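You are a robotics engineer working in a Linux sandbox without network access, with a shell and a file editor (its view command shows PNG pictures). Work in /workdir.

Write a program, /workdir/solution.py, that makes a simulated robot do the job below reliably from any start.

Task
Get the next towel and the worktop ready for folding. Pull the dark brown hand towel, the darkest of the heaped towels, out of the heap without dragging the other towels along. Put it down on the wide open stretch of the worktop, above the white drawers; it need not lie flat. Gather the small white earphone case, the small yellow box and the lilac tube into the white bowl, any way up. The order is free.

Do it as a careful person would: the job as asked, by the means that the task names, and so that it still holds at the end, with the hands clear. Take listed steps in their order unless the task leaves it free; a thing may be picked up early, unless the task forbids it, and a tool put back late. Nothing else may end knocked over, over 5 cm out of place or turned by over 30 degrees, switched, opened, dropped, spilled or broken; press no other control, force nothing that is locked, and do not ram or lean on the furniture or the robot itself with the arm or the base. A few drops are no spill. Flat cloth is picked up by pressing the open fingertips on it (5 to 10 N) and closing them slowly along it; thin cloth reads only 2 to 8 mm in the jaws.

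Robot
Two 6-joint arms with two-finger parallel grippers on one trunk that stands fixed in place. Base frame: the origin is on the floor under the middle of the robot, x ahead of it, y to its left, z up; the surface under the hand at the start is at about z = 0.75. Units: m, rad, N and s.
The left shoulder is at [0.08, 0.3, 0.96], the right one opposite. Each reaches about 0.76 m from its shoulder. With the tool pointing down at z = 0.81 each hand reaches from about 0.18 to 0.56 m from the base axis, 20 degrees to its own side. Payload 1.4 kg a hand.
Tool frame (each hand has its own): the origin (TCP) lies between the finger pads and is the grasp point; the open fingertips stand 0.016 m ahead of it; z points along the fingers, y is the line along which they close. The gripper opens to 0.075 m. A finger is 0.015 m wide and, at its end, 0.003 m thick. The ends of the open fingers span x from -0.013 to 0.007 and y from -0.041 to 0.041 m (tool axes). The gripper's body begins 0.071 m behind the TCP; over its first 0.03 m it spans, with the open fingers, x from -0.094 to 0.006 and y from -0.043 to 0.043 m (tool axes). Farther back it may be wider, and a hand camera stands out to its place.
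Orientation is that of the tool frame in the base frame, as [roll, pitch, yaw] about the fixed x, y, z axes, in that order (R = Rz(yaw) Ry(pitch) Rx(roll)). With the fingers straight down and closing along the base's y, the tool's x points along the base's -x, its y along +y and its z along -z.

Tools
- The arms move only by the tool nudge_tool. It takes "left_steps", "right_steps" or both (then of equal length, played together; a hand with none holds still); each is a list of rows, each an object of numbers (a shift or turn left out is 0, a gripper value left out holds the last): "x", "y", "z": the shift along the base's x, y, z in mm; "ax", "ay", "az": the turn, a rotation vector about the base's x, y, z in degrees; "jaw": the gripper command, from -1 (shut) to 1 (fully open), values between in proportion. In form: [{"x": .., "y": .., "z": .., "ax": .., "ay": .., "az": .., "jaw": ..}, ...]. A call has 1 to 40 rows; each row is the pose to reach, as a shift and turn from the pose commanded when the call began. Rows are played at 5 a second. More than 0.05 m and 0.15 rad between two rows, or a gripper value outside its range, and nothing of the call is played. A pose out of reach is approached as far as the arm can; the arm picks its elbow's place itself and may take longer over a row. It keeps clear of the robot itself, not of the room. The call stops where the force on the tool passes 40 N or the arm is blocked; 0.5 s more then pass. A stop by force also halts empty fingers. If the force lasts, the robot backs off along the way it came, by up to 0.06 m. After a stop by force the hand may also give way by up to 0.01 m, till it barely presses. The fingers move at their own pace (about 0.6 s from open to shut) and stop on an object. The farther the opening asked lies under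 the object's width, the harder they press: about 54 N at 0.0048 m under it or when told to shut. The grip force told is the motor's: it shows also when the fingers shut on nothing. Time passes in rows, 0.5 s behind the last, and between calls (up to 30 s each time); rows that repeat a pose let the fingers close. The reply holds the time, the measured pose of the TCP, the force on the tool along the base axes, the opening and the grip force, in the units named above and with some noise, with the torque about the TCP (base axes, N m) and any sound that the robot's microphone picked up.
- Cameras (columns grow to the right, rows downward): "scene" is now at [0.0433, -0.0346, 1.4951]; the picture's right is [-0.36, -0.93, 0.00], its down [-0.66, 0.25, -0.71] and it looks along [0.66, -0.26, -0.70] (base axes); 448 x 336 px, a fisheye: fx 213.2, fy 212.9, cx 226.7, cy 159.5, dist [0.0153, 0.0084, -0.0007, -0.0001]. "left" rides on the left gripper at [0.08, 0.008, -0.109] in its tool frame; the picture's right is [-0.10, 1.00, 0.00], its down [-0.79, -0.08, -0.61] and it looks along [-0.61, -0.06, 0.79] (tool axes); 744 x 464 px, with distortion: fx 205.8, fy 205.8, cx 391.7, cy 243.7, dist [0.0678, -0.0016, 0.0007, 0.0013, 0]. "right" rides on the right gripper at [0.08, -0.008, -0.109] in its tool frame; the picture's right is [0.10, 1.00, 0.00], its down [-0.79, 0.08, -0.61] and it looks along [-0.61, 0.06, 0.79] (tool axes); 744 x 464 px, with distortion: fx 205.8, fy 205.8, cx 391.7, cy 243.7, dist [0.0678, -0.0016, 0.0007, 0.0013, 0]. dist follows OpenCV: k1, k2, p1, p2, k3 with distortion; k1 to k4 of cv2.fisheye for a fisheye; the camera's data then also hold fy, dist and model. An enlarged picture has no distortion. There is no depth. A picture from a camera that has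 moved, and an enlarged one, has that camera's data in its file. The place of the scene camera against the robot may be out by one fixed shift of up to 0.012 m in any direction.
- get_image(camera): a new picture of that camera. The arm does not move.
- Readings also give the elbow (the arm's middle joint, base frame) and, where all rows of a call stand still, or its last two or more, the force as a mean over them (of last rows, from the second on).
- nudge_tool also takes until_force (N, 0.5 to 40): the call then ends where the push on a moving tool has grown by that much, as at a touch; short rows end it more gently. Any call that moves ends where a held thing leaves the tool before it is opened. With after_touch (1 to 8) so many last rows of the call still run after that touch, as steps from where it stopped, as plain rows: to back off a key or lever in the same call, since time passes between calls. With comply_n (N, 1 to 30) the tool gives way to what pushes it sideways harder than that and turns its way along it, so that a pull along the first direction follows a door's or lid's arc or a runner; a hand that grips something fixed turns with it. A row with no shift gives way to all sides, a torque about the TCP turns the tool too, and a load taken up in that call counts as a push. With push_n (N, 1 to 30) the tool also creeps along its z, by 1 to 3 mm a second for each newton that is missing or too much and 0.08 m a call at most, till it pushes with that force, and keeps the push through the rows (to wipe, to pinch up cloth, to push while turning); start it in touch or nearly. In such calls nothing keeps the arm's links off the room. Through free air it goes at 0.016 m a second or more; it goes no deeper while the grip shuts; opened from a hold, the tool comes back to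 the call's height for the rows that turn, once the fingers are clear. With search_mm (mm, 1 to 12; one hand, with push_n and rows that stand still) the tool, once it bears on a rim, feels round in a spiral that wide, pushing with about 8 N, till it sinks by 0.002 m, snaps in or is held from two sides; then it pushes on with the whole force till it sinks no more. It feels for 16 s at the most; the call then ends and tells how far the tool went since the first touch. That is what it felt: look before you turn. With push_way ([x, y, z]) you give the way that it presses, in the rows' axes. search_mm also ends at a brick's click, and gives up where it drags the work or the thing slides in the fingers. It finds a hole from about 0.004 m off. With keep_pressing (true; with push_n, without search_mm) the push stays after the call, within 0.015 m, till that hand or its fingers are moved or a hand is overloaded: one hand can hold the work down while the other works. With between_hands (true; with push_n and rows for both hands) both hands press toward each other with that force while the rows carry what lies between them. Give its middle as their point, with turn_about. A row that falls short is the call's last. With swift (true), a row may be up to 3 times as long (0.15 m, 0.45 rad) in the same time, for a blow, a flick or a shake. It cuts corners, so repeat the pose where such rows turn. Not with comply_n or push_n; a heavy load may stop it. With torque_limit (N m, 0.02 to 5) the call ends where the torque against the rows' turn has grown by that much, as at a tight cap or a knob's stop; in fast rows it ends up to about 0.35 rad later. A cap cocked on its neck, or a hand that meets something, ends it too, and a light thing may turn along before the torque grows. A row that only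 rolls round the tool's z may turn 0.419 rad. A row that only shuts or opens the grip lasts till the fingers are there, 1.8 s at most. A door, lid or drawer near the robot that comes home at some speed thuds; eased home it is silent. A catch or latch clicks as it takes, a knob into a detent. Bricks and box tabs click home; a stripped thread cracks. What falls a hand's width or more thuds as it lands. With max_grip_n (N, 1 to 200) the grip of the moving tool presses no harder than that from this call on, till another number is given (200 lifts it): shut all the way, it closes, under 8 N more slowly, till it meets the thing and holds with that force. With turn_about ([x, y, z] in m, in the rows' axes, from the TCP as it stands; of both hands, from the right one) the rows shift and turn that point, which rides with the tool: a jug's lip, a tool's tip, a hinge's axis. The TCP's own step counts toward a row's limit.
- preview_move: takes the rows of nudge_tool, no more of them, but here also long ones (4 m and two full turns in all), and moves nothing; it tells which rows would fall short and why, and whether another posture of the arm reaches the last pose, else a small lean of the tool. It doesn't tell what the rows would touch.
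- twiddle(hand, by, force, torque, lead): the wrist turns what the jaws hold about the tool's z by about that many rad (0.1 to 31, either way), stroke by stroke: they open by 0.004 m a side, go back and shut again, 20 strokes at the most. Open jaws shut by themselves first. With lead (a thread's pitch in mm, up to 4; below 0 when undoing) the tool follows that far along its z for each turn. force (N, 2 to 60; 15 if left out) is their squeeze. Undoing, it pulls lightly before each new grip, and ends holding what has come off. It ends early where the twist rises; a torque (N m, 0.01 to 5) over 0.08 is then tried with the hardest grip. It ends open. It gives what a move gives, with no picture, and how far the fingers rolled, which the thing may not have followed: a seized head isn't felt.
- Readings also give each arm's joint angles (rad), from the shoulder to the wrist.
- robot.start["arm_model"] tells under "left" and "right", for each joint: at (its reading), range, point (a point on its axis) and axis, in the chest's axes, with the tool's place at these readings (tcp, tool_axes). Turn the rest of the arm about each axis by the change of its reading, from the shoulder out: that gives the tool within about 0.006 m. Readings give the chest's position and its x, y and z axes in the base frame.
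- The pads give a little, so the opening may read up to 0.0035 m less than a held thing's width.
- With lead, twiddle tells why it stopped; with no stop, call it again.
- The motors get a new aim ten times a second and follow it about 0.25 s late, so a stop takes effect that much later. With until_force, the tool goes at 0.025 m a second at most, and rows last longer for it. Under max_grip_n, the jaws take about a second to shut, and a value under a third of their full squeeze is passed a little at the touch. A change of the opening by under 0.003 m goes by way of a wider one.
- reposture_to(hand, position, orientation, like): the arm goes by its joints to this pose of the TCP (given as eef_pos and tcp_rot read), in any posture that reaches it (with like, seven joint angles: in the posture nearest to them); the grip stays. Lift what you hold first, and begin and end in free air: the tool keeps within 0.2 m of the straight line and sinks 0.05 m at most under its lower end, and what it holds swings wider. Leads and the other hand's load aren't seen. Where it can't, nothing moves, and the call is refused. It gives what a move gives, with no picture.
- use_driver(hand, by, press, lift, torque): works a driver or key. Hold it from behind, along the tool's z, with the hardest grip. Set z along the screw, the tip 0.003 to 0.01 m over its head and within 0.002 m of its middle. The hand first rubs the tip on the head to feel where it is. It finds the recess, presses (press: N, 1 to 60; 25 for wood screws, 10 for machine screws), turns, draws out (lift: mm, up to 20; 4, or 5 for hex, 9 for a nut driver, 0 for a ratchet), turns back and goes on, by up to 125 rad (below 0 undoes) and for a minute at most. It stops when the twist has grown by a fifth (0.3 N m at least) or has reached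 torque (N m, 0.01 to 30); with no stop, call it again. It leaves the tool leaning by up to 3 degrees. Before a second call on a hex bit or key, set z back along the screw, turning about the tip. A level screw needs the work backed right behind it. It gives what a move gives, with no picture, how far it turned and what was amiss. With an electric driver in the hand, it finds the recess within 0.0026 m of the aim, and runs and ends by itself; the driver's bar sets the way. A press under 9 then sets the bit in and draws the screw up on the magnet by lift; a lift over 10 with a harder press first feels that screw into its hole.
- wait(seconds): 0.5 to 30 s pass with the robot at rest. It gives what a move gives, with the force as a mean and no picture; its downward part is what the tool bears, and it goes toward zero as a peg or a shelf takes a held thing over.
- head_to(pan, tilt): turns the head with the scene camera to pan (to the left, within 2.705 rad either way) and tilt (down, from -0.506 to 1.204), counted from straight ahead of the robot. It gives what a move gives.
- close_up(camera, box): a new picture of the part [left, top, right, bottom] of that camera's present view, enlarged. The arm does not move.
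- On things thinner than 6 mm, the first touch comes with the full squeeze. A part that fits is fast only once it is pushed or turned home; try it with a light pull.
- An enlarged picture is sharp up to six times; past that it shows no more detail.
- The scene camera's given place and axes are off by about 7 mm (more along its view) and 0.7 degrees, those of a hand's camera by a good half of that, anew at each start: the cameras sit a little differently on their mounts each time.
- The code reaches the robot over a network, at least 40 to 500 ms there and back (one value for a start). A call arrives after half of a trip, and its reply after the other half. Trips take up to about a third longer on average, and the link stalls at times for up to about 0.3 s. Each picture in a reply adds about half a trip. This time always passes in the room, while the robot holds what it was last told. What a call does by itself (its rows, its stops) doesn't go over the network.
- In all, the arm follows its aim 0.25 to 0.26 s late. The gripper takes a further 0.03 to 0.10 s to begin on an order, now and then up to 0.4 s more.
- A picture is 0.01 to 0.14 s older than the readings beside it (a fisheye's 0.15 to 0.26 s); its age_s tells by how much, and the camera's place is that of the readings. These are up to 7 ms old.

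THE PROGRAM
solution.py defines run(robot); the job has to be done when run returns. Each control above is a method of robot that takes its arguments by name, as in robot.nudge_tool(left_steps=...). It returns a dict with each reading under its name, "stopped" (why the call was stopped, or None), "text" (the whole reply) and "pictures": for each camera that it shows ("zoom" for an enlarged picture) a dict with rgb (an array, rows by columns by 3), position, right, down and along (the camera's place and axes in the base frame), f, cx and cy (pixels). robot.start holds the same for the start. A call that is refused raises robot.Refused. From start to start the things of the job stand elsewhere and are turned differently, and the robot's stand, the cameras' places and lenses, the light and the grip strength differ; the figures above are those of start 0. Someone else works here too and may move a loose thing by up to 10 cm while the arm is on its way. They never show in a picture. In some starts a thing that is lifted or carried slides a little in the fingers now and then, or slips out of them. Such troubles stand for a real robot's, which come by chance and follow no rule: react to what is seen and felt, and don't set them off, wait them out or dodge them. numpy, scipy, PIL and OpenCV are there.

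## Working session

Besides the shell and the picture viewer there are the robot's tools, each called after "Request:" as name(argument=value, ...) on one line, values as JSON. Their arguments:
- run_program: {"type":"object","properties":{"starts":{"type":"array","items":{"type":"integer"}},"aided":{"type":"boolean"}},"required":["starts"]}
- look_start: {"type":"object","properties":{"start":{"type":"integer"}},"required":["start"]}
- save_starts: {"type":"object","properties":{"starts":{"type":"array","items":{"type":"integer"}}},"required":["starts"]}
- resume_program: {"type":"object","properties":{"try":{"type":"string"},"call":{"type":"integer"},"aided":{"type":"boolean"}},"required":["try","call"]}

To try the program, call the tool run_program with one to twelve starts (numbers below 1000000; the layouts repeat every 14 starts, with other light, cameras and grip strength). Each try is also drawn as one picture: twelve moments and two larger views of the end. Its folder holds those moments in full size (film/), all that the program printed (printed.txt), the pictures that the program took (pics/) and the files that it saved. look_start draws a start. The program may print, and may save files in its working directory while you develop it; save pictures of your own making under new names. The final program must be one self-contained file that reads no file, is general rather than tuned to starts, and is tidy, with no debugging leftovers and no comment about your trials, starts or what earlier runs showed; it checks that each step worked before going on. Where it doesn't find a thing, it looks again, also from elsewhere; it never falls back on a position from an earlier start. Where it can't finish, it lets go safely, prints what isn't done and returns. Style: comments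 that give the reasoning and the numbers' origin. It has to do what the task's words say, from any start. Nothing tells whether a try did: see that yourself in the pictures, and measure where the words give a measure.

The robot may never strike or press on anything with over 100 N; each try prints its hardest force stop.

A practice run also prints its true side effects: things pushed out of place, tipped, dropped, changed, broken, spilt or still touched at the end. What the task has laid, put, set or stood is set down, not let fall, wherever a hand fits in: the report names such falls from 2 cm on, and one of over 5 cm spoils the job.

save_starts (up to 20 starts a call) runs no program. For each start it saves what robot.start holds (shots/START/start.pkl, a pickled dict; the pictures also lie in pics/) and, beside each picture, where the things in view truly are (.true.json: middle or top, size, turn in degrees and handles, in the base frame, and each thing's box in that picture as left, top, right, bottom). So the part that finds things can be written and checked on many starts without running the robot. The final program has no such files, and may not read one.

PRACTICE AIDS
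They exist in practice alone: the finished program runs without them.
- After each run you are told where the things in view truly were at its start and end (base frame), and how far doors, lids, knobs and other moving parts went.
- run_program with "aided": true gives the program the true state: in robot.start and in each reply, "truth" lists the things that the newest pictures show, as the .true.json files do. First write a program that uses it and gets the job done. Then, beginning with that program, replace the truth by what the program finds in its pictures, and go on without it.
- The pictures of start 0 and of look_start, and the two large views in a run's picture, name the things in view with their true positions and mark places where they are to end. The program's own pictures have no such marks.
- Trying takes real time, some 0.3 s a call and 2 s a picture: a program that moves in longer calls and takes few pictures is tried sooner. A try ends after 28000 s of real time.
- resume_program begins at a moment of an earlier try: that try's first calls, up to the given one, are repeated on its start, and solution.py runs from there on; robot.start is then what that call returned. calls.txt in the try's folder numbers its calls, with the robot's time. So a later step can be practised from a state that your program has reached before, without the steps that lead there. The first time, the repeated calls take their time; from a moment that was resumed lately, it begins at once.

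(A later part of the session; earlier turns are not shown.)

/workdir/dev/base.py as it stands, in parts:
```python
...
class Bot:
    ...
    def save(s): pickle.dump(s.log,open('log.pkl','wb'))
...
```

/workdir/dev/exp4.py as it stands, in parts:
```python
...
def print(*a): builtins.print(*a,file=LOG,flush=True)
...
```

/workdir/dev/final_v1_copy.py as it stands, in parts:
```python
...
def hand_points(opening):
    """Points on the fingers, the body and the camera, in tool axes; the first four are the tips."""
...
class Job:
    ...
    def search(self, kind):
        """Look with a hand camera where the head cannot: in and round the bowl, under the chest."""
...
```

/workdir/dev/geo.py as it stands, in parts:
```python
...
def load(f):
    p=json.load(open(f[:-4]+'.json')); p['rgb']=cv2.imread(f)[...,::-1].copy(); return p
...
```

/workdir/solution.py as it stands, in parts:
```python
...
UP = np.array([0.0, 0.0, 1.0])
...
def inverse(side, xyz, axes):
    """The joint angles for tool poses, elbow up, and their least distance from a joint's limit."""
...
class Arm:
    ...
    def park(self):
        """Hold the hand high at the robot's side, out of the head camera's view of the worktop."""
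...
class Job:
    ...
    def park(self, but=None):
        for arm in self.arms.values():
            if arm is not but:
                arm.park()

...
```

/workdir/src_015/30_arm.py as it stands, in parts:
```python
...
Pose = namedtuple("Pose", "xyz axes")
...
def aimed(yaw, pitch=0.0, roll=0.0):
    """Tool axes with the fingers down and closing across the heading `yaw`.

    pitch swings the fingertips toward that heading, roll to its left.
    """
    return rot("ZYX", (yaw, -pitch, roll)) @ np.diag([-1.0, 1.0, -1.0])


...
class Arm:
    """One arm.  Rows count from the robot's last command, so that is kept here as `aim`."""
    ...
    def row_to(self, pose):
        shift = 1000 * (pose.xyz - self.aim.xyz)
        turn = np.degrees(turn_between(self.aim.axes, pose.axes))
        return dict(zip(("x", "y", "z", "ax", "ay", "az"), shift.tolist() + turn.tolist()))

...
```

```bash
cd /workdir && cut -c1-230 runs/017_start1003/log.txt | grep -v plan_ | head -90; ls runs/015_start1003/ runs/015_start1003/pics | head -60
```

```text
[   0.0 r   34]       TRUTH dark brown hand towel [0.309, -0.735, 0.763] yaw None tilt None
[   0.0 r   34]       TRUTH white earphone case [0.181, -0.164, 0.763] yaw -44.0 tilt 0
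[   0.0 r   34]       TRUTH white bowl [0.511, 0.037, 0.781] yaw -175.0 tilt 0
[   0.0 r   34]       TRUTH yellow plaster box [0.361, -0.047, 0.763] yaw -117.0 tilt 0
[   0.0 r   34]       TRUTH lilac hand cream tube [0.306, -0.156, 0.758] yaw 167.0 tilt 0
[  27.1 r   39] #2 right 16 rows at [ 0.037 -0.596  1.02 ] w 0.0451 g 0.2 F [0.6, 5.0, -4.1]  
[  27.1 r   39]       TRUTH slate grey hand towel [0.172, -0.699, 0.816] yaw None tilt None
[  27.1 r   39]       TRUTH dark mauve bath towel [0.141, -0.769, 0.792] yaw None tilt None
[  27.1 r   39]       TRUTH mauve grey bath towel [0.117, -0.852, 0.827] yaw None tilt None
[  27.1 r   39]       TRUTH face towel carton [-0.276, -0.716, 0.789] yaw -135.0 tilt 0
[  28.0 r   41] #4 left 1 rows at [0.236 0.448 1.019] w 0.0749 g 0.1 F [2.7, 2.0, 1.1]  
[  29.1 r   42] #5 head_to {'pan': -0.1, 'tilt': 0.95}
[  29.1 r   45] #6 close_up {'camera': 'scene', 'box': [117, 50, 337, 270]}
[  29.1 r   47] find_bowl pic [0.35 0.  ] 0.500 -> ([0.502 0.038], 0.750, [-0.001 -0.001], 0.927)
[  29.1 r   48] find_thing pic case [0.35 0.  ] 0.500 ([0.502 0.038], 0.750, [-0.001 -0.001], 0.927) -> None
[  29.1 r   49] find_thing pic box [0.35 0.  ] 0.500 ([0.502 0.038], 0.750, [-0.001 -0.001], 0.927) -> ([ 0.352 -0.05 ], 2.670, 0.948)
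[  29.1 r   49] find_thing pic tube [0.35 0.  ] 0.500 ([0.502 0.038], 0.750, [-0.001 -0.001], 0.927) -> ([ 0.296 -0.165], 1.361, 0.938)
[  35.4 r   55] #7 head_to {'pan': 0.55, 'tilt': 0.95}
[  35.4 r   58] #8 close_up {'camera': 'scene', 'box': [117, 50, 337, 270]}
[  35.4 r   59] find_thing pic case [0.35 0.  ] 0.500 ([0.502 0.038], 0.750, [-0.001 -0.001], 0.927) -> None
[  38.6 r   62] #9 head_to {'pan': -0.75, 'tilt': 0.95}
[  38.6 r   63] #10 close_up {'camera': 'scene', 'box': [117, 50, 337, 270]}
[  38.6 r   64] find_thing pic case [0.35 0.  ] 0.500 ([0.502 0.038], 0.750, [-0.001 -0.001], 0.927) -> None
[  40.5 r   66] #11 left 1 rows at [0.236 0.448 1.02 ] w 0.0749 g 0.0 F [1.4, 0.6, 0.6]  
[  44.2 r   72] #13 left 15 rows at [0.499 0.037 0.933] w 0.0749 g 0.0 F [0.0, 0.2, -0.5]  
[  44.2 r   74] #14 get_image {'camera': 'left'}
[  44.2 r   74] find_thing pic case [0.502 0.038] 0.220 ([0.502 0.038], 0.750, [-0.001 -0.001], 0.927) -> None
[  44.2 r   75] find_thing pic case [0.502 0.038] 0.070 ([0.502 0.038], 0.750, [-0.001 -0.001], 0.927) -> None
[  49.1 r   80] #16 left 15 rows at [0.235 0.448 1.02 ] w 0.0749 g 0.1 F [-0.1, -0.6, -0.7]  
[  50.1 r   82] #17 right 1 rows at [ 0.036 -0.597  1.021] w 0.0749 g 0.1 F [-0.1, 3.0, -1.7]  
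[  53.6 r   87] #19 right 14 rows at [ 0.303 -0.299  0.932] w 0.0749 g 0.1 F [1.7, -0.3, 0.1]  
[  53.6 r   89] #20 get_image {'camera': 'right'}
[  53.6 r   89] find_thing pic case [ 0.25 -0.3 ] 0.220 ([0.502 0.038], 0.750, [-0.001 -0.001], 0.927) -> None
[  55.3 r   91] #21 right 1 rows at [ 0.303 -0.299  0.932] w 0.0749 g 0.0 F [3.1, -0.9, 0.3]  
[  58.0 r   96] #23 right 9 rows at [0.298 0.004 0.932] w 0.0749 g 0.0 F [2.6, 2.0, 1.5]  
[  58.0 r  104] #24 get_image {'camera': 'right'}
[  58.0 r  104] find_thing pic case [0.25 0.  ] 0.220 ([0.502 0.038], 0.750, [-0.001 -0.001], 0.927) -> None
[  63.7 r  111] #26 right 20 rows at [ 0.144 -0.603  1.011] w 0.0749 g 0.1 F [2.1, -3.8, 0.0]  
[  65.0 r  114] #28 right 3 rows at [ 0.036 -0.597  1.02 ] w 0.0749 g 0.1 F [0.7, -0.1, -1.6]  
[  65.8 r  115] #29 left 1 rows at [0.235 0.448 1.02 ] w 0.0749 g 0.1 F [2.1, 0.7, 1.0]  
[  67.7 r  117] #31 left 6 rows at [0.299 0.299 0.933] w 0.0749 g 0.1 F [2.7, 1.1, 1.8]  
[  67.7 r  119] #32 get_image {'camera': 'left'}
[  67.7 r  119] find_thing pic case [0.25 0.3 ] 0.220 ([0.502 0.038], 0.750, [-0.001 -0.001], 0.927) -> None
[  70.6 r  123] #34 left 6 rows at [0.235 0.447 1.018] w 0.0749 g 0.0 F [-1.7, -0.9, -2.9]  
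[  72.1 r  125] #35 head_to {'pan': -0.1, 'tilt': 0.95}
[  72.1 r  126] #36 close_up {'camera': 'scene', 'box': [117, 50, 337, 270]}
[  72.1 r  128] find_bowl pic [0.35 0.  ] 0.500 -> ([0.503 0.039], 0.750, [ 0.    -0.002], 0.921)
[  72.1 r  129] find_thing pic case [0.35 0.  ] 0.500 ([0.503 0.039], 0.750, [ 0.    -0.002], 0.921) -> None
[  72.1 r  129] find_thing pic box [0.35 0.  ] 0.500 ([0.503 0.039], 0.750, [ 0.    -0.002], 0.921) -> ([ 0.352 -0.05 ], 2.670, 0.949)
[  72.1 r  130] find_thing pic tube [0.35 0.  ] 0.500 ([0.503 0.039], 0.750, [ 0.    -0.002], 0.921) -> ([ 0.297 -0.164], 1.361, 0.935)
[  77.2 r  134] #37 head_to {'pan': 0.55, 'tilt': 0.95}
[  77.2 r  136] #38 close_up {'camera': 'scene', 'box': [117, 50, 337, 270]}
[  77.2 r  137] find_thing pic case [0.35 0.  ] 0.500 ([0.503 0.039], 0.750, [ 0.    -0.002], 0.921) -> None
[  80.3 r  140] #39 head_to {'pan': -0.75, 'tilt': 0.95}
[  80.3 r  141] #40 close_up {'camera': 'scene', 'box': [117, 50, 337, 270]}
[  80.3 r  142] find_thing pic case [0.35 0.  ] 0.500 ([0.503 0.039], 0.750, [ 0.    -0.002], 0.921) -> None
[  82.3 r  144] #41 left 1 rows at [0.236 0.448 1.02 ] w 0.0749 g 0.1 F [0.8, -0.1, -0.9]  
[  86.0 r  149] #43 left 15 rows at [0.501 0.037 0.937] w 0.0749 g 0.1 F [-11.4, 7.5, -3.7]  
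[  86.0 r  151] #44 get_image {'camera': 'left'}
[  86.0 r  152] find_thing pic case [0.503 0.039] 0.220 ([0.503 0.039], 0.750, [ 0.    -0.002], 0.921) -> None
[  86.0 r  152] find_thing pic case [0.503 0.039] 0.070 ([0.503 0.039], 0.750, [ 0.    -0.002], 0.921) -> None
[  90.9 r  158] #46 left 15 rows at [0.237 0.45  1.019] w 0.0749 g 0.0 F [4.5, 2.8, 3.3]  
[  91.7 r  160] #47 right 1 rows at [ 0.036 -0.596  1.02 ] w 0.0749 g 0.0 F [0.8, -3.0, 0.9]  
[  95.2 r  164] #49 right 14 rows at [ 0.3  -0.3   0.93] w 0.0749 g 0.1 F [2.0, -0.5, 0.9]  
[  95.2 r  165] #50 get_image {'camera': 'right'}
[  95.2 r  166] find_thing pic case [ 0.25 -0.3 ] 0.220 ([0.503 0.039], 0.750, [ 0.    -0.002], 0.921) -> None
[  97.0 r  168] #51 right 1 rows at [ 0.3  -0.3   0.93] w 0.0749 g 0.0 F [3.5, -1.5, -0.1]  
[  99.5 r  172] #53 right 9 rows at [0.301 0.001 0.932] w 0.0749 g 0.0 F [-2.9, -4.5, -1.9]  
[  99.5 r  173] #54 get_image {'camera': 'right'}
[  99.5 r  174] find_thing pic case [0.25 0.  ] 0.220 ([0.503 0.039], 0.750, [ 0.    -0.002], 0.921) -> None
[ 105.1 r  181] #56 right 20 rows at [ 0.143 -0.603  1.01 ] w 0.0749 g 0.0 F [2.1, -6.8, 3.5]  
[ 106.4 r  184] #58 right 3 rows at [ 0.037 -0.6    1.02 ] w 0.0749 g 0.1 F [0.0, -1.3, 0.2]  
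[ 107.2 r  185] #59 left 1 rows at [0.236 0.45  1.019] w 0.0749 g 0.2 F [2.1, 1.4, 1.4]  
[ 109.1 r  187] #61 left 6 rows at [0.301 0.299 0.933] w 0.0749 g 0.1 F [-3.3, 0.7, -0.5]  
[ 109.1 r  189] #62 get_image {'camera': 'left'}
[ 109.1 r  190] find_thing pic case [0.25 0.3 ] 0.220 ([0.503 0.039], 0.750, [ 0.    -0.002], 0.921) -> None
[ 111.9 r  193] #64 left 6 rows at [0.236 0.448 1.016] w 0.0749 g 0.2 F [-0.4, -0.8, -2.4]  
[ 113.4 r  195] #65 head_to {'pan': -0.1, 'tilt': 0.95}
[ 113.4 r  197] #66 close_up {'camera': 'scene', 'box': [117, 50, 337, 270]}
[ 113.4 r  198] find_bowl pic [0.35 0.  ] 0.500 -> ([0.503 0.038], 0.750, [-0.002 -0.   ], 0.920)
[ 113.4 r  199] find_thing pic case [0.35 0.  ] 0.500 ([0.503 0.038], 0.750, [-0.002 -0.   ], 0.920) -> None
[ 113.4 r  199] find_thing pic box [0.35 0.  ] 0.500 ([0.503 0.038], 0.750, [-0.002 -0.   ], 0.920) -> ([ 0.352 -0.05 ], 2.670, 0.947)
[ 113.4 r  200] find_thing pic tube [0.35 0.  ] 0.500 ([0.503 0.038], 0.750, [-0.002 -0.   ], 0.920) -> ([ 0.296 -0.165], 1.361, 0.938)
[ 118.2 r  204] #67 head_to {'pan': 0.55, 'tilt': 0.95}
[ 118.2 r  206] #68 close_up {'camera': 'scene', 'box': [117, 50, 337, 270]}
[ 118.2 r  207] find_thing pic case [0.35 0.  ] 0.500 ([0.503 0.038], 0.750, [-0.002 -0.   ], 0.920) -> None
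[ 121.2 r  210] #69 head_to {'pan': -0.75, 'tilt': 0.95}
[ 121.2 r  211] #70 close_up {'camera': 'scene', 'box': [117, 50, 337, 270]}
[ 121.2 r  212] find_thing pic case [0.35 0.  ] 0.500 ([0.503 0.038], 0.750, [-0.002 -0.   ], 0.920) -> None
[ 123.1 r  214] #71 left 1 rows at [0.235 0.449 1.017] w 0.0749 g 0.1 F [0.8, -0.6, -0.4]  
runs/015_start1003/:
calls.txt
film
film.png
pics
printed.txt
solution.py

runs/015_start1003/pics:
000_left.json
000_left.png
000_right.json
000_right.png
000_scene.json
000_scene.png
007_zoom.json
007_zoom.png
012_right.json
012_right.png
016_right.json
016_right.png
021_right.json
021_right.png
026_right.json
026_right.png
036_zoom.json
036_zoom.png
039_zoom.json
039_zoom.png
041_zoom.json
041_zoom.png
046_right.json
046_right.png
054_left.json
054_left.png
064_zoom.json
064_zoom.png
067_zoom.json
067_zoom.png
069_zoom.json
069_zoom.png
074_right.json
074_right.png
082_left.json
082_left.png
085_left.json
085_left.png
```

```bash
cd /workdir && ls runs/017_start1003/pics | head -40; cat dev/mont.py dev/geo.py dev/ed.py; python3 - <<'E'
from PIL import Image
d='runs/015_start1003/pics/'
fs=['036_zoom','026_right','046_right','054_left','082_left','085_left']
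ims=[Image.open(d+f+'.png').convert('RGB') for f in fs]
W=744;H=464
m=Image.new('RGB',(W*2,H*3))
for i,im in enumerate(ims):
    im.thumbnail((W,H)); m.paste(im,((i%2)*W,(i//2)*H))
m.save('view/a.png')
E
```

```text
027_right.json
027_right.png
034_zoom.json
034_zoom.png
037_zoom.json
037_zoom.png
039_zoom.json
039_zoom.png
044_left.json
044_left.png
051_right.json
051_right.png
056_right.json
056_right.png
065_left.json
065_left.png
070_zoom.json
070_zoom.png
073_zoom.json
073_zoom.png
075_zoom.json
075_zoom.png
080_left.json
080_left.png
087_right.json
087_right.png
092_right.json
092_right.png
101_left.json
101_left.png
106_zoom.json
106_zoom.png
109_zoom.json
109_zoom.png
111_zoom.json
111_zoom.png
116_left.json
116_left.png
123_right.json
123_right.png
import cv2,sys,numpy as np
def mont(files,out,cols,scale=1,gamma=1.0,labels=None):
    ims=[]
    for i,f in enumerate(files):
        im=cv2.imread(f) if isinstance(f,str) else f
        im=(255*(im/255.)**gamma).astype(np.uint8)
        im=cv2.resize(im,None,fx=scale,fy=scale,interpolation=cv2.INTER_CUBIC if scale>1 else cv2.INTER_AREA)
        cv2.putText(im,str(labels[i] if labels else i),(4,16),0,0.55,(0,255,255),1)
        ims.append(im)
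    H=max(i.shape[0] for i in ims);W=max(i.shape[1] for i in ims)
    ims=[np.pad(i,((0,H-i.shape[0]),(0,W-i.shape[1]),(0,0))) for i in ims]
    while len(ims)%cols: ims.append(np.zeros_like(ims[0]))
    cv2.imwrite(out,np.vstack([np.hstack(ims[i:i+cols]) for i in range(0,len(ims),cols)]))
import numpy as np, cv2, json, pickle
def project(pic,P):
    P=np.asarray(P,float); d=P-np.asarray(pic['position'])
    x,y,z=d@np.asarray(pic['right']),d@np.asarray(pic['down']),d@np.asarray(pic['along'])
    m=pic.get('model'); fy=pic.get('fy',pic['f'])
    if m=='fisheye':
        r=np.hypot(x,y)+1e-12; t=np.arctan2(r,z); k=pic['dist']
        s=t*(1+k[0]*t**2+k[1]*t**4+k[2]*t**6+k[3]*t**8)/r; u,v=x*s,y*s
    else:
        z=np.where(z>1e-3,z,np.nan); u,v=x/z,y/z
        if m=='radial':
            k1,k2,p1,p2,k3=pic['dist']; r2=u*u+v*v; r2=np.where(r2<6,r2,np.nan); g=1+k1*r2+k2*r2**2+k3*r2**3
            u,v=u*g+2*p1*u*v+p2*(r2+2*u*u),v*g+p1*(r2+2*v*v)+2*p2*u*v
    return np.stack([pic['cx']+pic['f']*u,pic['cy']+fy*v],-1)
def ortho(pic,x0,x1,y0,y1,z=0.75,res=0.001):
    X,Y=np.meshgrid(np.arange(x1,x0,-res),np.arange(y1,y0,-res),indexing='ij')
    uv=np.nan_to_num(project(pic,np.stack([X,Y,X*0+z],-1)),nan=-99).astype(np.float32)
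    return cv2.remap(pic['rgb'],uv[...,0],uv[...,1],cv2.INTER_LINEAR)
def load(f):
    p=json.load(open(f[:-4]+'.json')); p['rgb']=cv2.imread(f)[...,::-1].copy(); return p
def grid(im,x0,x1,y0,y1,res,step=0.1):
    im=im.copy()
    for x in np.arange(np.ceil(x0/step)*step,x1,step):
        r=int((x1-x)/res); cv2.line(im,(0,r),(im.shape[1],r),(0,120,120),1); cv2.putText(im,'%.2f'%x,(2,r-2),0,.4,(255,255,0))
    for y in np.arange(np.ceil(y0/step)*step,y1,step):
        c=int((y1-y)/res); cv2.line(im,(c,0),(c,im.shape[0]),(0,120,120),1); cv2.putText(im,'%.2f'%y,(c+2,12),0,.4,(255,255,0))
    return im
def sub(f,a,b):
    f='/workdir/src/'+f
    s=open(f).read(); assert s.count(a)==1,(f,a,s.count(a)); open(f,'w').write(s.replace(a,b))
```

View /workdir/view/a.png

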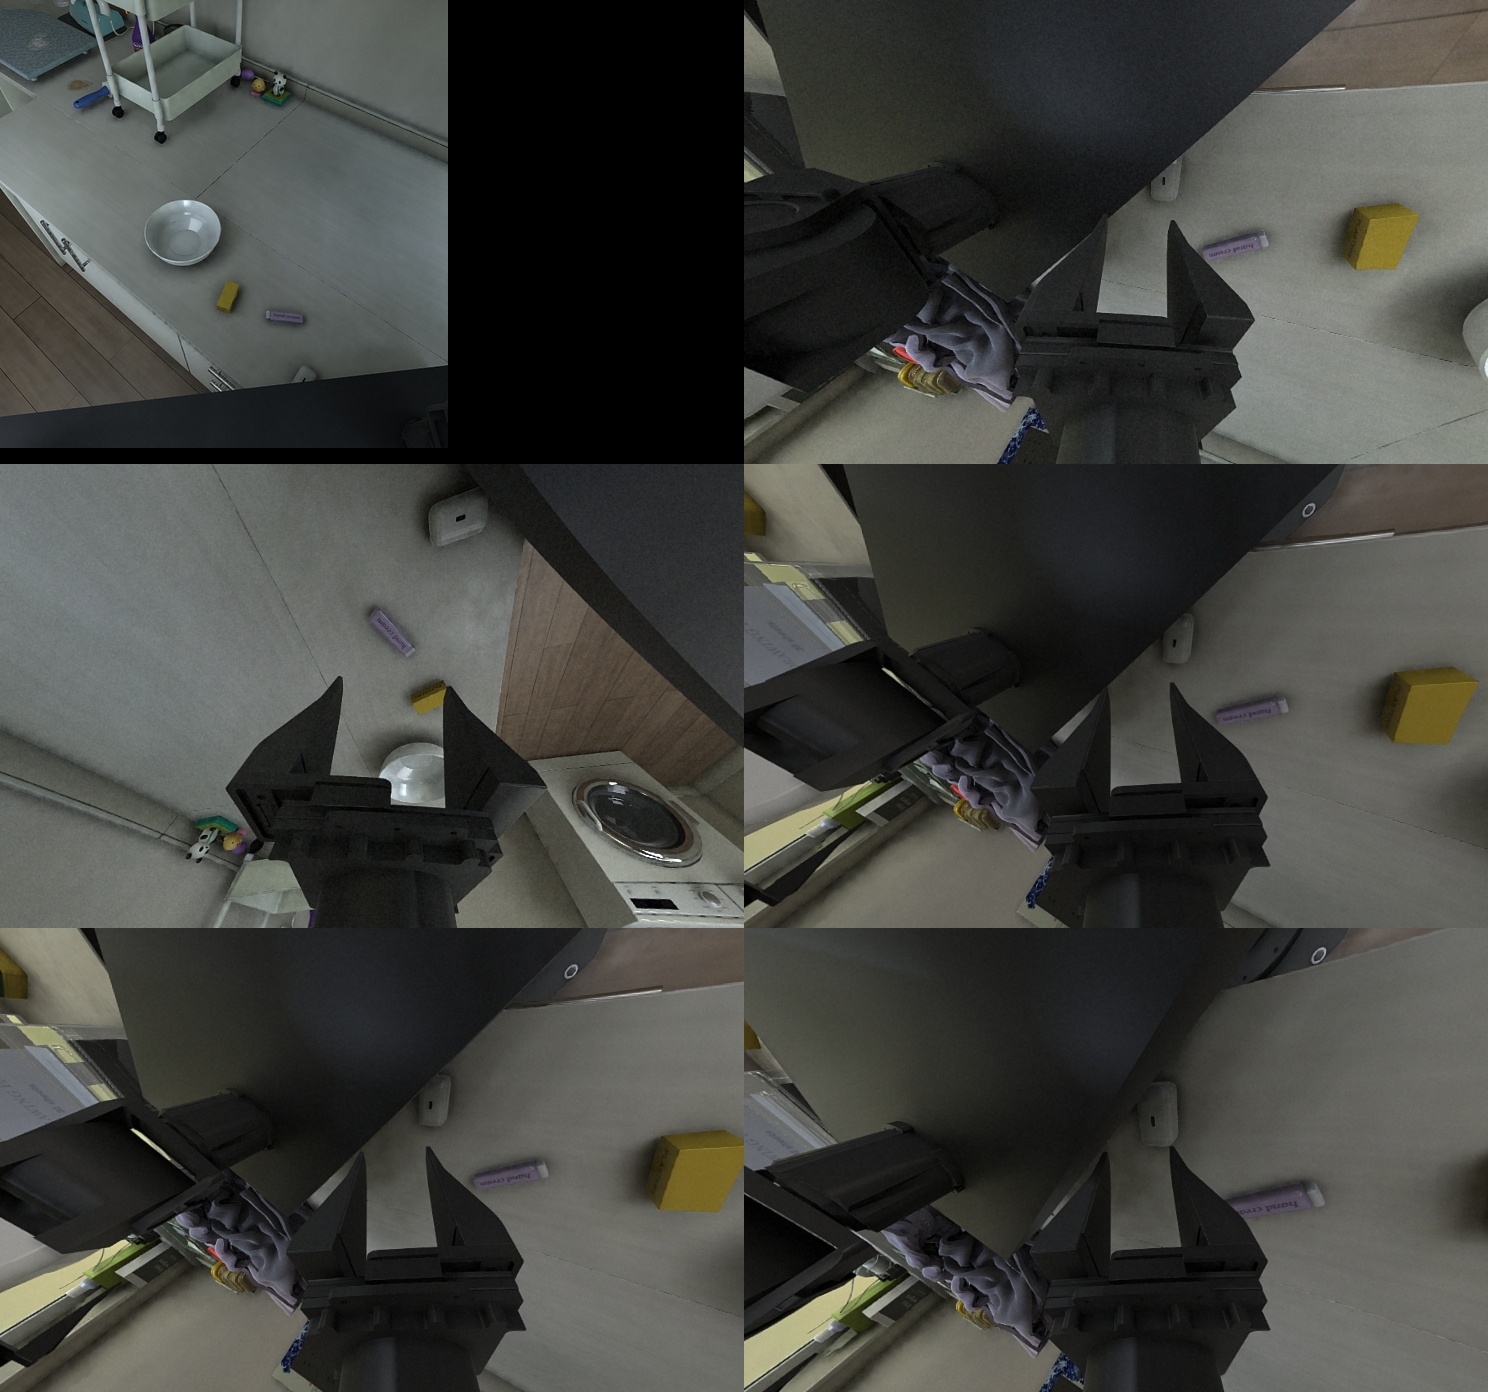

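```bash
cd /workdir && cat src/10_head.py src/30_arm.py src/40_plan.py > dev/lib_arm.py && cat dev/lib_arm.py > solution.py && cat >> solution.py <<'E'

def run(robot):
    arm = Arm(robot, "right")
    print(robot.start["arm_model"]); print([k for k in robot.start])
    for yaw, pitch, roll in ((0,0,0),(-45,0,0),(-45,-30,0),(0,-30,0),(0,-50,0),(-45,-20,-20),(-45,-20,20),(135,0,0),(45,-30,0)):
        axes = aimed(*np.radians((yaw, pitch, roll)))
        poses = [Pose(np.array([0.33,-0.164,0.89]), axes), Pose(np.array([0.3,-0.164,0.77]), axes)] + [Pose(np.array([x,-0.164,0.77]), axes) for x in np.arange(0.25,0.1,-0.01)]
        r = robot.preview_move(right_steps=[arm.row_to(p) for p in poses])
        print(yaw, pitch, roll, r["text"], {k:v for k,v in r.items() if k not in ("text",)} if yaw==0 and pitch==0 else "")
E
```

```text
(no output)
```

Request:
run_program(starts=[1003], aided=true)

```text
start 1003: the program ran to its end; ended at 1 s after 9 calls; force stops 0; side effects: none; picture: runs/018_start1003/film.png
truly, at the start (base frame, m): dark brown hand towel middle [0.309, -0.735, 0.763], its own corners [[0.274, -0.887, 0.753], [0.143, -0.615, 0.754], [0.143, -0.685, 0.754], [0.241, -0.89, 0.759]], 27% lying open; folding top top [0.573, -0.276, 0.75], turned -135.0 degrees; white earphone case middle [0.249, -0.222, 0.763], turned -42.0 degrees; white bowl middle [0.511, 0.037, 0.781], turned -175.0 degrees; yellow plaster box middle [0.361, -0.047, 0.763], turned -117.0 degrees; lilac hand cream tube middle [0.306, -0.156, 0.758], turned 167.0 degrees; top white drawer unit drawer middle [0.353, -0.24, 0.639], slid to 0.0 (shut 0.0, open 0.475); slate grey hand towel middle [0.172, -0.699, 0.816], its own corners [[0.312, -0.777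, 0.837], [0.051, -0.541, 0.735], [-0.019, -0.669, 0.819], [0.194, -0.922, 0.753]], 26% lying open
truly, at the end (base frame, m): dark brown hand towel middle [0.309, -0.735, 0.763], its own corners [[0.274, -0.887, 0.753], [0.143, -0.615, 0.754], [0.143, -0.685, 0.754], [0.241, -0.89, 0.759]], 27% lying open; folding top top [0.573, -0.276, 0.75], turned -135.0 degrees; white earphone case middle [0.249, -0.222, 0.763], turned -42.0 degrees; white bowl middle [0.511, 0.037, 0.781], turned -175.0 degrees; yellow plaster box middle [0.361, -0.047, 0.763], turned -117.0 degrees; lilac hand cream tube middle [0.306, -0.156, 0.758], turned 167.0 degrees; top white drawer unit drawer middle [0.353, -0.24, 0.639], slid to 0.0 (shut 0.0, open 0.475); slate grey hand towel middle [0.172, -0.699, 0.816], its own corners [[0.312, -0.777, 0.837], [0.051, -0.541, 0.735], [-0.019, -0.669, 0.819], [0.194, -0.922, 0.753]], 26% lying open
truly, parts that move: top white drawer unit drawer slides from 0 (shut) to 475 (open) mm: 0 at the start, 0 to 0 on the way, 0 at the end
size': [0.028, 0.06, 0.026], 'yaw': -117.0, 'tilt': 0, 'foot_top_z': [0.75, 0.776]}, {'name': 'lilac hand cream tube', 'centre': [0.306, -0.156, 0.758], 'size': [0.021, 0.075, 0.016], 'yaw': 167.0, 'tilt': 0, 'foot_top_z': [0.75, 0.766]}, {'name': 'top white drawer unit drawer', 'centre': [0.353, -0.24, 0.639], 'handles': [[0.178, -0.065, 0.654]], 'moves': 'slides', 'axis': [-0.71, 0.71, 0.0], 'now': 0.0, 'shut_open': [0.0, 0.475]}, {'name': 'slate grey hand towel', 'centre': [0.172, -0.699, 0.816], 'corners': [[0.194, -0.922, 0.753], [0.335, -0.804, 0.84], [0.051, -0.541, 0.735], [-0.018, -0.783, 0.821]], 'top_z': 0.888, 'own_corners': [[0.312, -0.777, 0.837], [0.051, -0.541, 0.735], [-0.019, -0.669, 0.819], [0.194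, -0.922, 0.753]], 'lies_open': 0.26}], 'pictures': {}}
-45 0 0 right hand would fall short: row 8, 9, 10, 11, 12, 13, 14, 15, 16, 17 (row 8: the arm would meet the robot's body; short by 0.012 m and 0.0 rad; no clear posture reaches the last pose from here) 
-45 -30 0 right hand would fall short: row 9, 10, 11, 12, 13, 14, 15, 16, 17 (row 9: the arm would meet the robot's body; short by 0.005 m and 0.0 rad; no clear posture reaches the last pose from here) 
0 -30 0 right hand would fall short: row 1, 13, 14, 15, 16, 17 (row 1: joint 4 at its end (1 is at the shoulder); short by 0.008 m and 0.017 rad; no clear posture reaches the last pose from here) 
0 -50 0 right hand would fall short: row 1, 2, 14, 15, 16, 17 (row 1: joint 4 at its end (1 is at the shoulder); short by 0.157 m and 0.576 rad; no clear posture reaches the last pose from here; it does with the tool turned by [0.0, 0.524, 0.0] rad about the base axes) 
-45 -20 -20 right hand would fall short: row 10, 11, 12, 13, 14, 15, 16, 17 (row 10: the arm would meet the robot's body; short by 0.01 m and 0.0 rad; no clear posture reaches the last pose from here) 
-45 -20 20 right hand would fall short: row 7, 8, 9, 10, 11, 12, 13, 14, 15, 16, 17 (row 7: the arm would meet the robot's body; short by 0.005 m and 0.0 rad; no clear posture reaches the last pose from here) 
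135 0 0 right hand would fall short: row 3, 4, 5, 6, 7, 8, 9, 10, 11, 12, 13, 14, 15, 16, 17 (row 3: the arm would meet the robot's body; short by 0.024 m and 0.0 rad; no clear posture reaches the last pose from here) 
45 -30 0 right hand would fall short: row 1, 9, 10, 11, 12, 13, 14, 15, 16, 17 (row 1: joint 4 at its end (1 is at the shoulder); short by 0.019 m and 0.087 rad; no clear posture reaches the last pose from here)
```

```bash
cd /workdir && cat dev/truth.py; ls shots | head -80 | tr '\n' ' '; python3 - <<'E'
import pickle,glob,json,numpy as np
for s in range(0,28):
    fs=glob.glob(f'shots/{s}/pics/*.true.json')
    seen={}
    for f in fs:
        d=json.load(open(f))
        for t in (d if isinstance(d,list) else d.get('things',d)):
            if isinstance(t,dict) and any(w in t['name'] for w in ("earphone", "yellow pl", "lilac hand", "white bowl")): seen[t['name'][:12]]=t['centre'][:2]
    print(s,seen)
E
```

```text
import json
def truth(s):
    T={}
    for c in ['scene','right','left']:
        for t in json.load(open(f'/workdir/shots/{s%14}/pics/000_{c}.true.json'))['things']:
            for k,n in(('case','earphone'),('box','yellow pl'),('tube','lilac hand'),('bowl','white bowl'),('top','folding top'),('towel','dark brown')):
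                if n in t['name']: T[k]=t
    return T
0 1 10 11 12 13 14 15 16 17 18 19 2 20 21 22 23 24 25 26 27 28 3 32 4 5 6 7 8 9 0 {'white earpho': [0.285, -0.19], 'white bowl': [0.643, -0.007], 'yellow plast': [0.438, -0.081], 'lilac hand c': [0.531, -0.249]}
1 {'white earpho': [0.38, -0.197], 'white bowl': [0.556, 0.002], 'yellow plast': [0.444, -0.16], 'lilac hand c': [0.329, -0.117]}
2 {'white earpho': [0.234, -0.282], 'white bowl': [0.485, 0.067], 'yellow plast': [0.353, -0.076], 'lilac hand c': [0.457, -0.178]}
3 {'white earpho': [0.366, -0.054], 'white bowl': [0.508, 0.107], 'yellow plast': [0.327, -0.172], 'lilac hand c': [0.487, -0.203]}
4 {'white earpho': [0.369, 0.077], 'white bowl': [0.34, 0.253], 'yellow plast': [0.293, 0.108], 'lilac hand c': [0.466, 0.031]}
5 {'white earpho': [0.247, -0.134], 'white bowl': [0.494, 0.083], 'yellow plast': [0.334, -0.095], 'lilac hand c': [0.408, -0.262]}
6 {'white earpho': [0.268, -0.255], 'white bowl': [0.473, 0.094], 'yellow plast': [0.351, -0.108], 'lilac hand c': [0.373, -0.229]}
7 {'white earpho': [0.344, -0.177], 'white bowl': [0.53, 0.065], 'yellow plast': [0.388, -0.05], 'lilac hand c': [0.47, -0.182]}
8 {'white earpho': [0.3, -0.171], 'white bowl': [0.481, 0.03], 'yellow plast': [0.374, -0.064], 'lilac hand c': [0.391, -0.184]}
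9 {'white earpho': [0.249, -0.222], 'white bowl': [0.511, 0.038], 'yellow plast': [0.361, -0.047], 'lilac hand c': [0.306, -0.156]}
10 {'white earpho': [0.267, -0.209], 'white bowl': [0.547, -0.043], 'yellow plast': [0.391, -0.151], 'lilac hand c': [0.457, -0.22]}
11 {'white earpho': [0.308, -0.18], 'white bowl': [0.482, -0.004], 'yellow plast': [0.319, -0.074], 'lilac hand c': [0.35, -0.255]}
12 {'white earpho': [0.391, -0.107], 'white bowl': [0.52, 0.151], 'yellow plast': [0.336, -0.057], 'lilac hand c': [0.508, -0.115]}
13 {'white earpho': [0.319, -0.066], 'white bowl': [0.506, 0.062], 'yellow plast': [0.308, -0.165], 'lilac hand c': [0.442, -0.22]}
14 {'white earpho': [0.285, -0.19], 'white bowl': [0.643, -0.007], 'yellow plast': [0.438, -0.081], 'lilac hand c': [0.531, -0.249]}
15 {'white earpho': [0.38, -0.197], 'white bowl': [0.556, 0.002], 'yellow plast': [0.444, -0.16], 'lilac hand c': [0.329, -0.117]}
16 {'white earpho': [0.234, -0.282], 'white bowl': [0.485, 0.066], 'yellow plast': [0.353, -0.076], 'lilac hand c': [0.457, -0.179]}
17 {'white earpho': [0.366, -0.054], 'white bowl': [0.508, 0.107], 'yellow plast': [0.327, -0.173], 'lilac hand c': [0.487, -0.203]}
18 {'white earpho': [0.369, 0.077], 'white bowl': [0.34, 0.253], 'yellow plast': [0.293, 0.108], 'lilac hand c': [0.466, 0.031]}
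19 {'white earpho': [0.248, -0.134], 'white bowl': [0.494, 0.084], 'yellow plast': [0.334, -0.095], 'lilac hand c': [0.408, -0.261]}
20 {'white earpho': [0.268, -0.255], 'white bowl': [0.473, 0.094], 'yellow plast': [0.351, -0.108], 'lilac hand c': [0.373, -0.229]}
21 {'white earpho': [0.344, -0.177], 'white bowl': [0.53, 0.065], 'yellow plast': [0.388, -0.05], 'lilac hand c': [0.47, -0.182]}
22 {'white earpho': [0.3, -0.171], 'white bowl': [0.481, 0.03], 'yellow plast': [0.374, -0.064], 'lilac hand c': [0.391, -0.184]}
23 {'white earpho': [0.249, -0.222], 'white bowl': [0.511, 0.037], 'yellow plast': [0.361, -0.047], 'lilac hand c': [0.306, -0.156]}
24 {'white earpho': [0.267, -0.209], 'white bowl': [0.547, -0.043], 'yellow plast': [0.391, -0.151], 'lilac hand c': [0.457, -0.22]}
25 {'white earpho': [0.308, -0.18], 'white bowl': [0.482, -0.003], 'yellow plast': [0.319, -0.074], 'lilac hand c': [0.35, -0.255]}
26 {'white earpho': [0.391, -0.107], 'white bowl': [0.52, 0.151], 'yellow plast': [0.336, -0.057], 'lilac hand c': [0.508, -0.115]}
27 {'white earpho': [0.319, -0.066], 'white bowl': [0.506, 0.062], 'yellow plast': [0.308, -0.165], 'lilac hand c': [0.442, -0.22]}
```

```bash
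cd /workdir && grep -h "TRUTH" runs/*/log.txt 2>/dev/null | wc -l; python3 - <<'E'
import glob,re,numpy as np
# moves by the mover: consecutive TRUTH lines of one thing, both on the table, >4cm apart
for f in sorted(glob.glob('runs/*/log.txt')):
    last={}
    for l in open(f):
        m=re.search(r'TRUTH (white ear|yellow pl|lilac hand|white bowl)[^\[]*\[([^\]]*)\]',l)
        if m:
            p=np.array(eval('['+m[2]+']')); q=last.get(m[1])
            if q is not None and abs(p[2]-q[2])<0.003 and p[2]<(0.766 if 'bowl' not in m[1] else 0.79) and np.linalg.norm(p-q)>0.04: print(f.split('/')[1],m[1],q,p,round(np.linalg.norm(p-q),3))
            last[m[1]]=p
E
```

```text
2497
007_start10 white ear [ 0.267 -0.209  0.763] [ 0.216 -0.223  0.763] 0.053
010_start3 white ear [ 0.366 -0.054  0.763] [0.398 0.002 0.763] 0.064
011_start35 white ear [ 0.344 -0.177  0.763] [ 0.368 -0.222  0.763] 0.051
011_start46 white ear [0.362 0.072 0.764] [0.318 0.042 0.763] 0.053
011_start60 lilac hand [0.466 0.031 0.758] [0.537 0.088 0.758] 0.091
012_start54 white ear [ 0.391 -0.107  0.763] [ 0.442 -0.062  0.763] 0.068
013_start33 yellow pl [ 0.334 -0.095  0.763] [ 0.355 -0.133  0.763] 0.043
014_start55 white ear [ 0.319 -0.066  0.763] [ 0.369 -0.081  0.763] 0.052
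014_start61 white ear [ 0.248 -0.134  0.763] [ 0.296 -0.216  0.763] 0.095
```

```bash
cd /workdir && cat dev/lib_arm.py > solution.py && cat >> solution.py <<'E'

import re, pickle
def run(robot):
    rng = np.random.default_rng(0); data = []
    arms = {s: Arm(robot, s) for s in ("right", "left")}
    # the other hand out of the way
    arms["left"].park()
    arm = arms["right"]
    n = 0
    while n < 1500:
        yaw, pitch, roll = np.radians((rng.uniform(-180, 180), rng.uniform(-60, 50), rng.uniform(-50, 50)))
        axes = aimed(yaw, pitch, roll)
        end = np.array([0.1, rng.uniform(-0.33, 0.05), rng.choice([0.768, 0.768, rng.uniform(0.76, 0.9)])])
        if rng.random() < 0.2:
            end = np.array([rng.uniform(0.1, 0.2), end[1], 0.77]); d = -UP
        else:
            d = np.array([-1.0, 0, 0])
        pts = [end - t * d for t in np.arange(0.2, -0.001, -0.01)]
        ok = inverse("right", np.array(pts), axes)[1] > 0.02
        if not ok[:15].all(): continue
        opening = rng.choice([0.075, 0.045, 0.02])
        poses = [Pose(np.array([0.36, -0.25, 0.9]), aimed(0, 0.3, 0)), Pose(pts[0], axes)] + [Pose(p, axes) for p in pts[1:]]
        rows = [dict(arm.row_to(p), jaw=2 * opening / 0.075 - 1) for p in poses]
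        try: r = robot.preview_move(right_steps=rows)
        except robot.Refused as e: continue
        n += 1
        data.append(dict(axes=axes, pts=np.array(pts), opening=opening, text=r["text"], d=d, ang=(yaw, pitch, roll)))
    pickle.dump(data, open("probe.pkl", "wb"))
E
```

```text
(no output)
```

Request:
run_program(starts=[1003], aided=true)

```text
start 1003: the program ran to its end; ended at 154 s after 1502 calls; force stops 0; side effects: none; picture: runs/019_start1003/film.png
truly, at the start (base frame, m): dark brown hand towel middle [0.309, -0.735, 0.763], its own corners [[0.274, -0.887, 0.753], [0.143, -0.615, 0.754], [0.143, -0.685, 0.754], [0.241, -0.89, 0.759]], 27% lying open; folding top top [0.573, -0.276, 0.75], turned -135.0 degrees; white earphone case middle [0.249, -0.222, 0.763], turned -42.0 degrees; white bowl middle [0.511, 0.037, 0.781], turned -175.0 degrees; yellow plaster box middle [0.361, -0.047, 0.763], turned -117.0 degrees; lilac hand cream tube middle [0.306, -0.156, 0.758], turned 167.0 degrees; top white drawer unit drawer middle [0.353, -0.24, 0.639], slid to 0.0 (shut 0.0, open 0.475); slate grey hand towel middle [0.172, -0.699, 0.816], its own corners [[0.312, -0.777, 0.837], [0.051, -0.541, 0.735], [-0.019, -0.669, 0.819], [0.194, -0.922, 0.753]], 26% lying open
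truly, at the end (base frame, m): dark brown hand towel middle [0.309, -0.735, 0.763], its own corners [[0.274, -0.887, 0.753], [0.143, -0.615, 0.754], [0.143, -0.685, 0.754], [0.241, -0.89, 0.759]], 27% lying open; folding top top [0.573, -0.276, 0.75], turned -135.0 degrees; white earphone case middle [0.249, -0.222, 0.763], turned -42.0 degrees; white bowl middle [0.511, 0.037, 0.781], turned -175.0 degrees; yellow plaster box middle [0.361, -0.047, 0.763], turned -117.0 degrees; lilac hand cream tube middle [0.306, -0.156, 0.758], turned 167.0 degrees; top white drawer unit drawer middle [0.353, -0.24, 0.639], slid to 0.0 (shut 0.0, open 0.475); slate grey hand towel middle [0.172, -0.699, 0.816], its own corners [[0.312, -0.777, 0.837], [0.051, -0.541, 0.735], [-0.019, -0.669, 0.819], [0.194, -0.922, 0.753]], 26% lying open
truly, parts that move: top white drawer unit drawer slides from 0 (shut) to 475 (open) mm: 0 at the start, 0 to 0 on the way, 0 at the end
```

```bash
cd /workdir && cat > dev/probe_fit.py <<'E'
import pickle,re,numpy as np,sys
sys.path.insert(0,'/workdir/dev')
from lib_arm import *
D=pickle.load(open('/workdir/runs/019_start1003/probe.pkl','rb'))
S=[];other={}
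for d in D:
    m=re.search(r'\(row (\d+): ([^;]*); short by ([\d.]+) m and ([\d.]+) rad',d['text'])
    if not m: other['none']=other.get('none',0)+1; continue
    row=int(m[1]); 
    if row<=2 or 'body' not in m[2]:
        k=(min(row,3),m[2][:30]); other[k]=other.get(k,0)+1; continue
    p=d['pts'][row-2]-float(m[3])*d['d']
    S.append(dict(d,p=p,short=float(m[3]),rad=float(m[4])))
if __name__=='__main__':
    print(other,len(S))
    H=[s for s in S if s['d'][0]<0]
    print('short',np.percentile([s['short'] for s in S],[0,10,50,90,99,100]))
    H.sort(key=lambda s:s['p'][0])
    for s in H[:25]: print(s['p'].round(3),np.degrees(s['ang']).round(),s['opening'],s['short'])
    # minimal x of model points under 0.872
    for op in (0.075,0.045,0.02):
        v=[]
        for s in H:
            if s['opening']!=op: continue
            P=hand_points(s['opening'])@s['axes'].T+s['p']; k=P[:,2]<0.872
            if k.any(): v.append(P[k,0].min())
        print(op,np.percentile(v,[0,5,25,50,75,95,100]).round(3))
E
python3 dev/probe_fit.py
```

```text
{(2, "the arm would meet the robot's"): 164, 'none': 13, (2, 'joint 6 at its end (1 is at th'): 13, (3, 'joint 6 at its end (1 is at th'): 1} 1309
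short [0.004 0.004 0.008 0.012 0.013 0.013]
[0.104 0.049 0.887] [15. 43. 19.] 0.02 0.004
[ 0.121 -0.213  0.886] [ 60. -31.  10.] 0.045 0.011
[ 0.132 -0.12   0.874] [ 83. -20.   9.] 0.045 0.012
[0.134 0.022 0.87 ] [66. 38. 25.] 0.045 0.004
[ 0.135 -0.27   0.899] [ 54. -19.   9.] 0.02 0.005
[ 0.136 -0.01   0.876] [54. 24. 16.] 0.075 0.006
[ 0.137 -0.14   0.892] [64. 14. 27.] 0.02 0.007
[ 0.138 -0.227  0.892] [ 95. -44.  17.] 0.045 0.008
[ 0.139 -0.046  0.88 ] [60. 45. 43.] 0.045 0.009
[ 0.14  -0.216  0.884] [ 92. -15.  31.] 0.02 0.01
[ 0.142 -0.178  0.889] [-82. -35. -32.] 0.075 0.012
[ 0.142 -0.094  0.768] [  4. -55.  25.] 0.075 0.012
[ 0.142 -0.113  0.888] [-41.   9. -21.] 0.045 0.012
[ 0.142 -0.048  0.768] [  3. -54.  25.] 0.045 0.012
[ 0.143 -0.263  0.878] [51.  6. 17.] 0.02 0.013
[ 0.144 -0.04   0.88 ] [-82. -18. -33.] 0.075 0.004
[ 0.144 -0.231  0.881] [-26.  32. -28.] 0.045 0.004
[ 0.144 -0.303  0.768] [ 11. -56. -37.] 0.045 0.004
[0.145 0.013 0.768] [ -8. -59.  47.] 0.075 0.005
[0.145 0.009 0.893] [159. -29.  -9.] 0.075 0.005
[ 0.145 -0.19   0.768] [  3. -51.  14.] 0.075 0.005
[ 0.147 -0.295  0.883] [  9. -31.  11.] 0.075 0.007
[ 0.147 -0.07   0.852] [-86. -23. -41.] 0.02 0.007
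[ 0.148 -0.273  0.768] [  8. -47. -39.] 0.075 0.008
[ 0.148 -0.281  0.865] [-65. -30. -23.] 0.02 0.008
0.075 [0.028 0.088 0.141 0.158 0.163 0.173 0.226]
0.045 [0.034 0.103 0.144 0.167 0.174 0.181 0.218]
0.02 [0.057 0.099 0.147 0.171 0.183 0.193 0.278]
```

```bash
cd /workdir && cat > dev/probe_fit2.py <<'E'
import sys; sys.path.insert(0,'/workdir/dev')
from probe_fit import *
from scipy.optimize import least_squares
A=np.array([s['axes'] for s in S]); P=np.array([s['p'] for s in S]); hor=np.array([s['d'][0]<0 for s in S])
zs=np.array([0.016,-0.005,-0.026,-0.048,-0.071,-0.1,-0.13])
def pts(q):
    lo,hi,hy=q[4:11],q[11:18],q[18:25]
    z=np.linspace(zs[0],zs[-1],40)
    f=lambda v:np.interp(-z,-zs,v)
    out=[]
    for t in np.linspace(0,1,4):
        for u in (-1,-0.33,0.33,1):
            if t in(0,1) or abs(u)==1: out.append(np.stack([f(lo)+t*(f(hi)-f(lo)),u*f(hy),z],-1))
    cx0,cx1,cy,cz0,cz1=q[25:30]
    g=np.array(list(product(np.linspace(cx0,cx1,6),np.linspace(-cy,cy,4),np.linspace(cz0,cz1,4))))
    return np.vstack(out+[g])
def dist(q):
    X0,Z0,Z1,M=q[:4]
    W=pts(q)@A.transpose(0,2,1)+P[:,None]
    dx=W[...,0]-X0; dz=np.maximum(W[...,2]-Z1,Z0-W[...,2])
    d=np.hypot(np.maximum(dx,0),np.maximum(dz,0))+np.minimum(np.maximum(dx,dz),0)
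    return d.min(1)-M
q0=np.r_[0.15,0.79,0.855,0.015,[-0.013,-0.022,-0.036,-0.055,-0.094,-0.094,-0.09],[0.007]*7,[0.041,0.046,0.052,0.058,0.065,0.045,0.045],0.03,0.11,0.03,-0.13,-0.09]
r=least_squares(lambda q:np.r_[dist(q),0.05*(q-q0)],q0,loss='soft_l1',f_scale=0.002,diff_step=None,x_scale=0.01,max_nfev=40)
q=r.x; np.set_printoptions(precision=3,suppress=True,linewidth=200)
print(q[:4]);print(q[4:11]);print(q[11:18]);print(q[18:25]);print(q[25:])
e=dist(q); print(np.percentile(e,[0,1,5,25,50,75,95,99,100]))
np.save('/workdir/dev/q.npy',q)
for i in np.argsort(-np.abs(e))[:25]: print(round(e[i],3),P[i],np.degrees(S[i]['ang']).round(),hor[i])
E
time python3 dev/probe_fit2.py
```

```text
[ 0.192  0.764  0.888 -0.029]
[-0.009 -0.023 -0.038 -0.09  -0.093 -0.098 -0.061]
[ 0.008  0.008  0.008  0.007  0.006 -0.007 -0.024]
[0.041 0.044 0.05  0.062 0.064 0.007 0.046]
[ 0.02   0.101  0.004 -0.128 -0.109]
[-0.03  -0.011 -0.004 -0.001 -0.     0.001  0.009  0.046  0.082]
0.082 [ 0.157 -0.313  0.969] [-51. -16.  15.] False
0.078 [ 0.109 -0.165  0.954] [-61.  -3.  -1.] False
0.075 [ 0.119 -0.211  0.954] [112.   6.   5.] False
0.074 [ 0.193 -0.212  0.969] [ 51.  19. -32.] False
0.072 [ 0.179 -0.21   0.96 ] [ 51.  18. -17.] False
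0.072 [ 0.133 -0.205  0.952] [145.  -1.  -7.] False
0.071 [ 0.152 -0.228  0.949] [97. 25.  2.] False
0.068 [ 0.181 -0.24   0.954] [-57.  26.  14.] False
0.066 [ 0.113 -0.198  0.957] [121.  -9. -22.] False
0.066 [ 0.107 -0.245  0.951] [68.  6. 13.] False
0.066 [ 0.143 -0.218  0.961] [ 98.  -5. -32.] False
0.064 [ 0.257 -0.221  0.876] [-8. 22. 31.] True
0.056 [ 0.165 -0.192  0.934] [52. 10. -3.] False
0.047 [ 0.157 -0.225  0.936] [ 42.   4. -21.] False
0.039 [ 0.274 -0.289  0.883] [-21.  37.  26.] True
0.038 [ 0.182 -0.225  0.929] [-27.  17.  24.] False
0.036 [ 0.221 -0.179  0.853] [ 9. 13. 23.] True
0.033 [ 0.246 -0.283  0.85 ] [11. 30.  6.] True
0.032 [ 0.209 -0.322  0.891] [ 8. -2. -7.] True
0.032 [ 0.194 -0.298  0.918] [-35.  -4.  16.] False
0.032 [ 0.237 -0.299  0.821] [ 21.   8. -25.] True
-0.03 [ 0.185 -0.329  0.768] [24.  6. 46.] True
0.027 [ 0.182 -0.261  0.898] [64. 44. 25.] True
0.023 [ 0.301 -0.2    0.768] [ 80. -56. -48.] True
0.022 [ 0.301 -0.253  0.768] [ 81. -21. -45.] True
real	0m22.436s
user	0m21.111s
sys	0m3.980s
```

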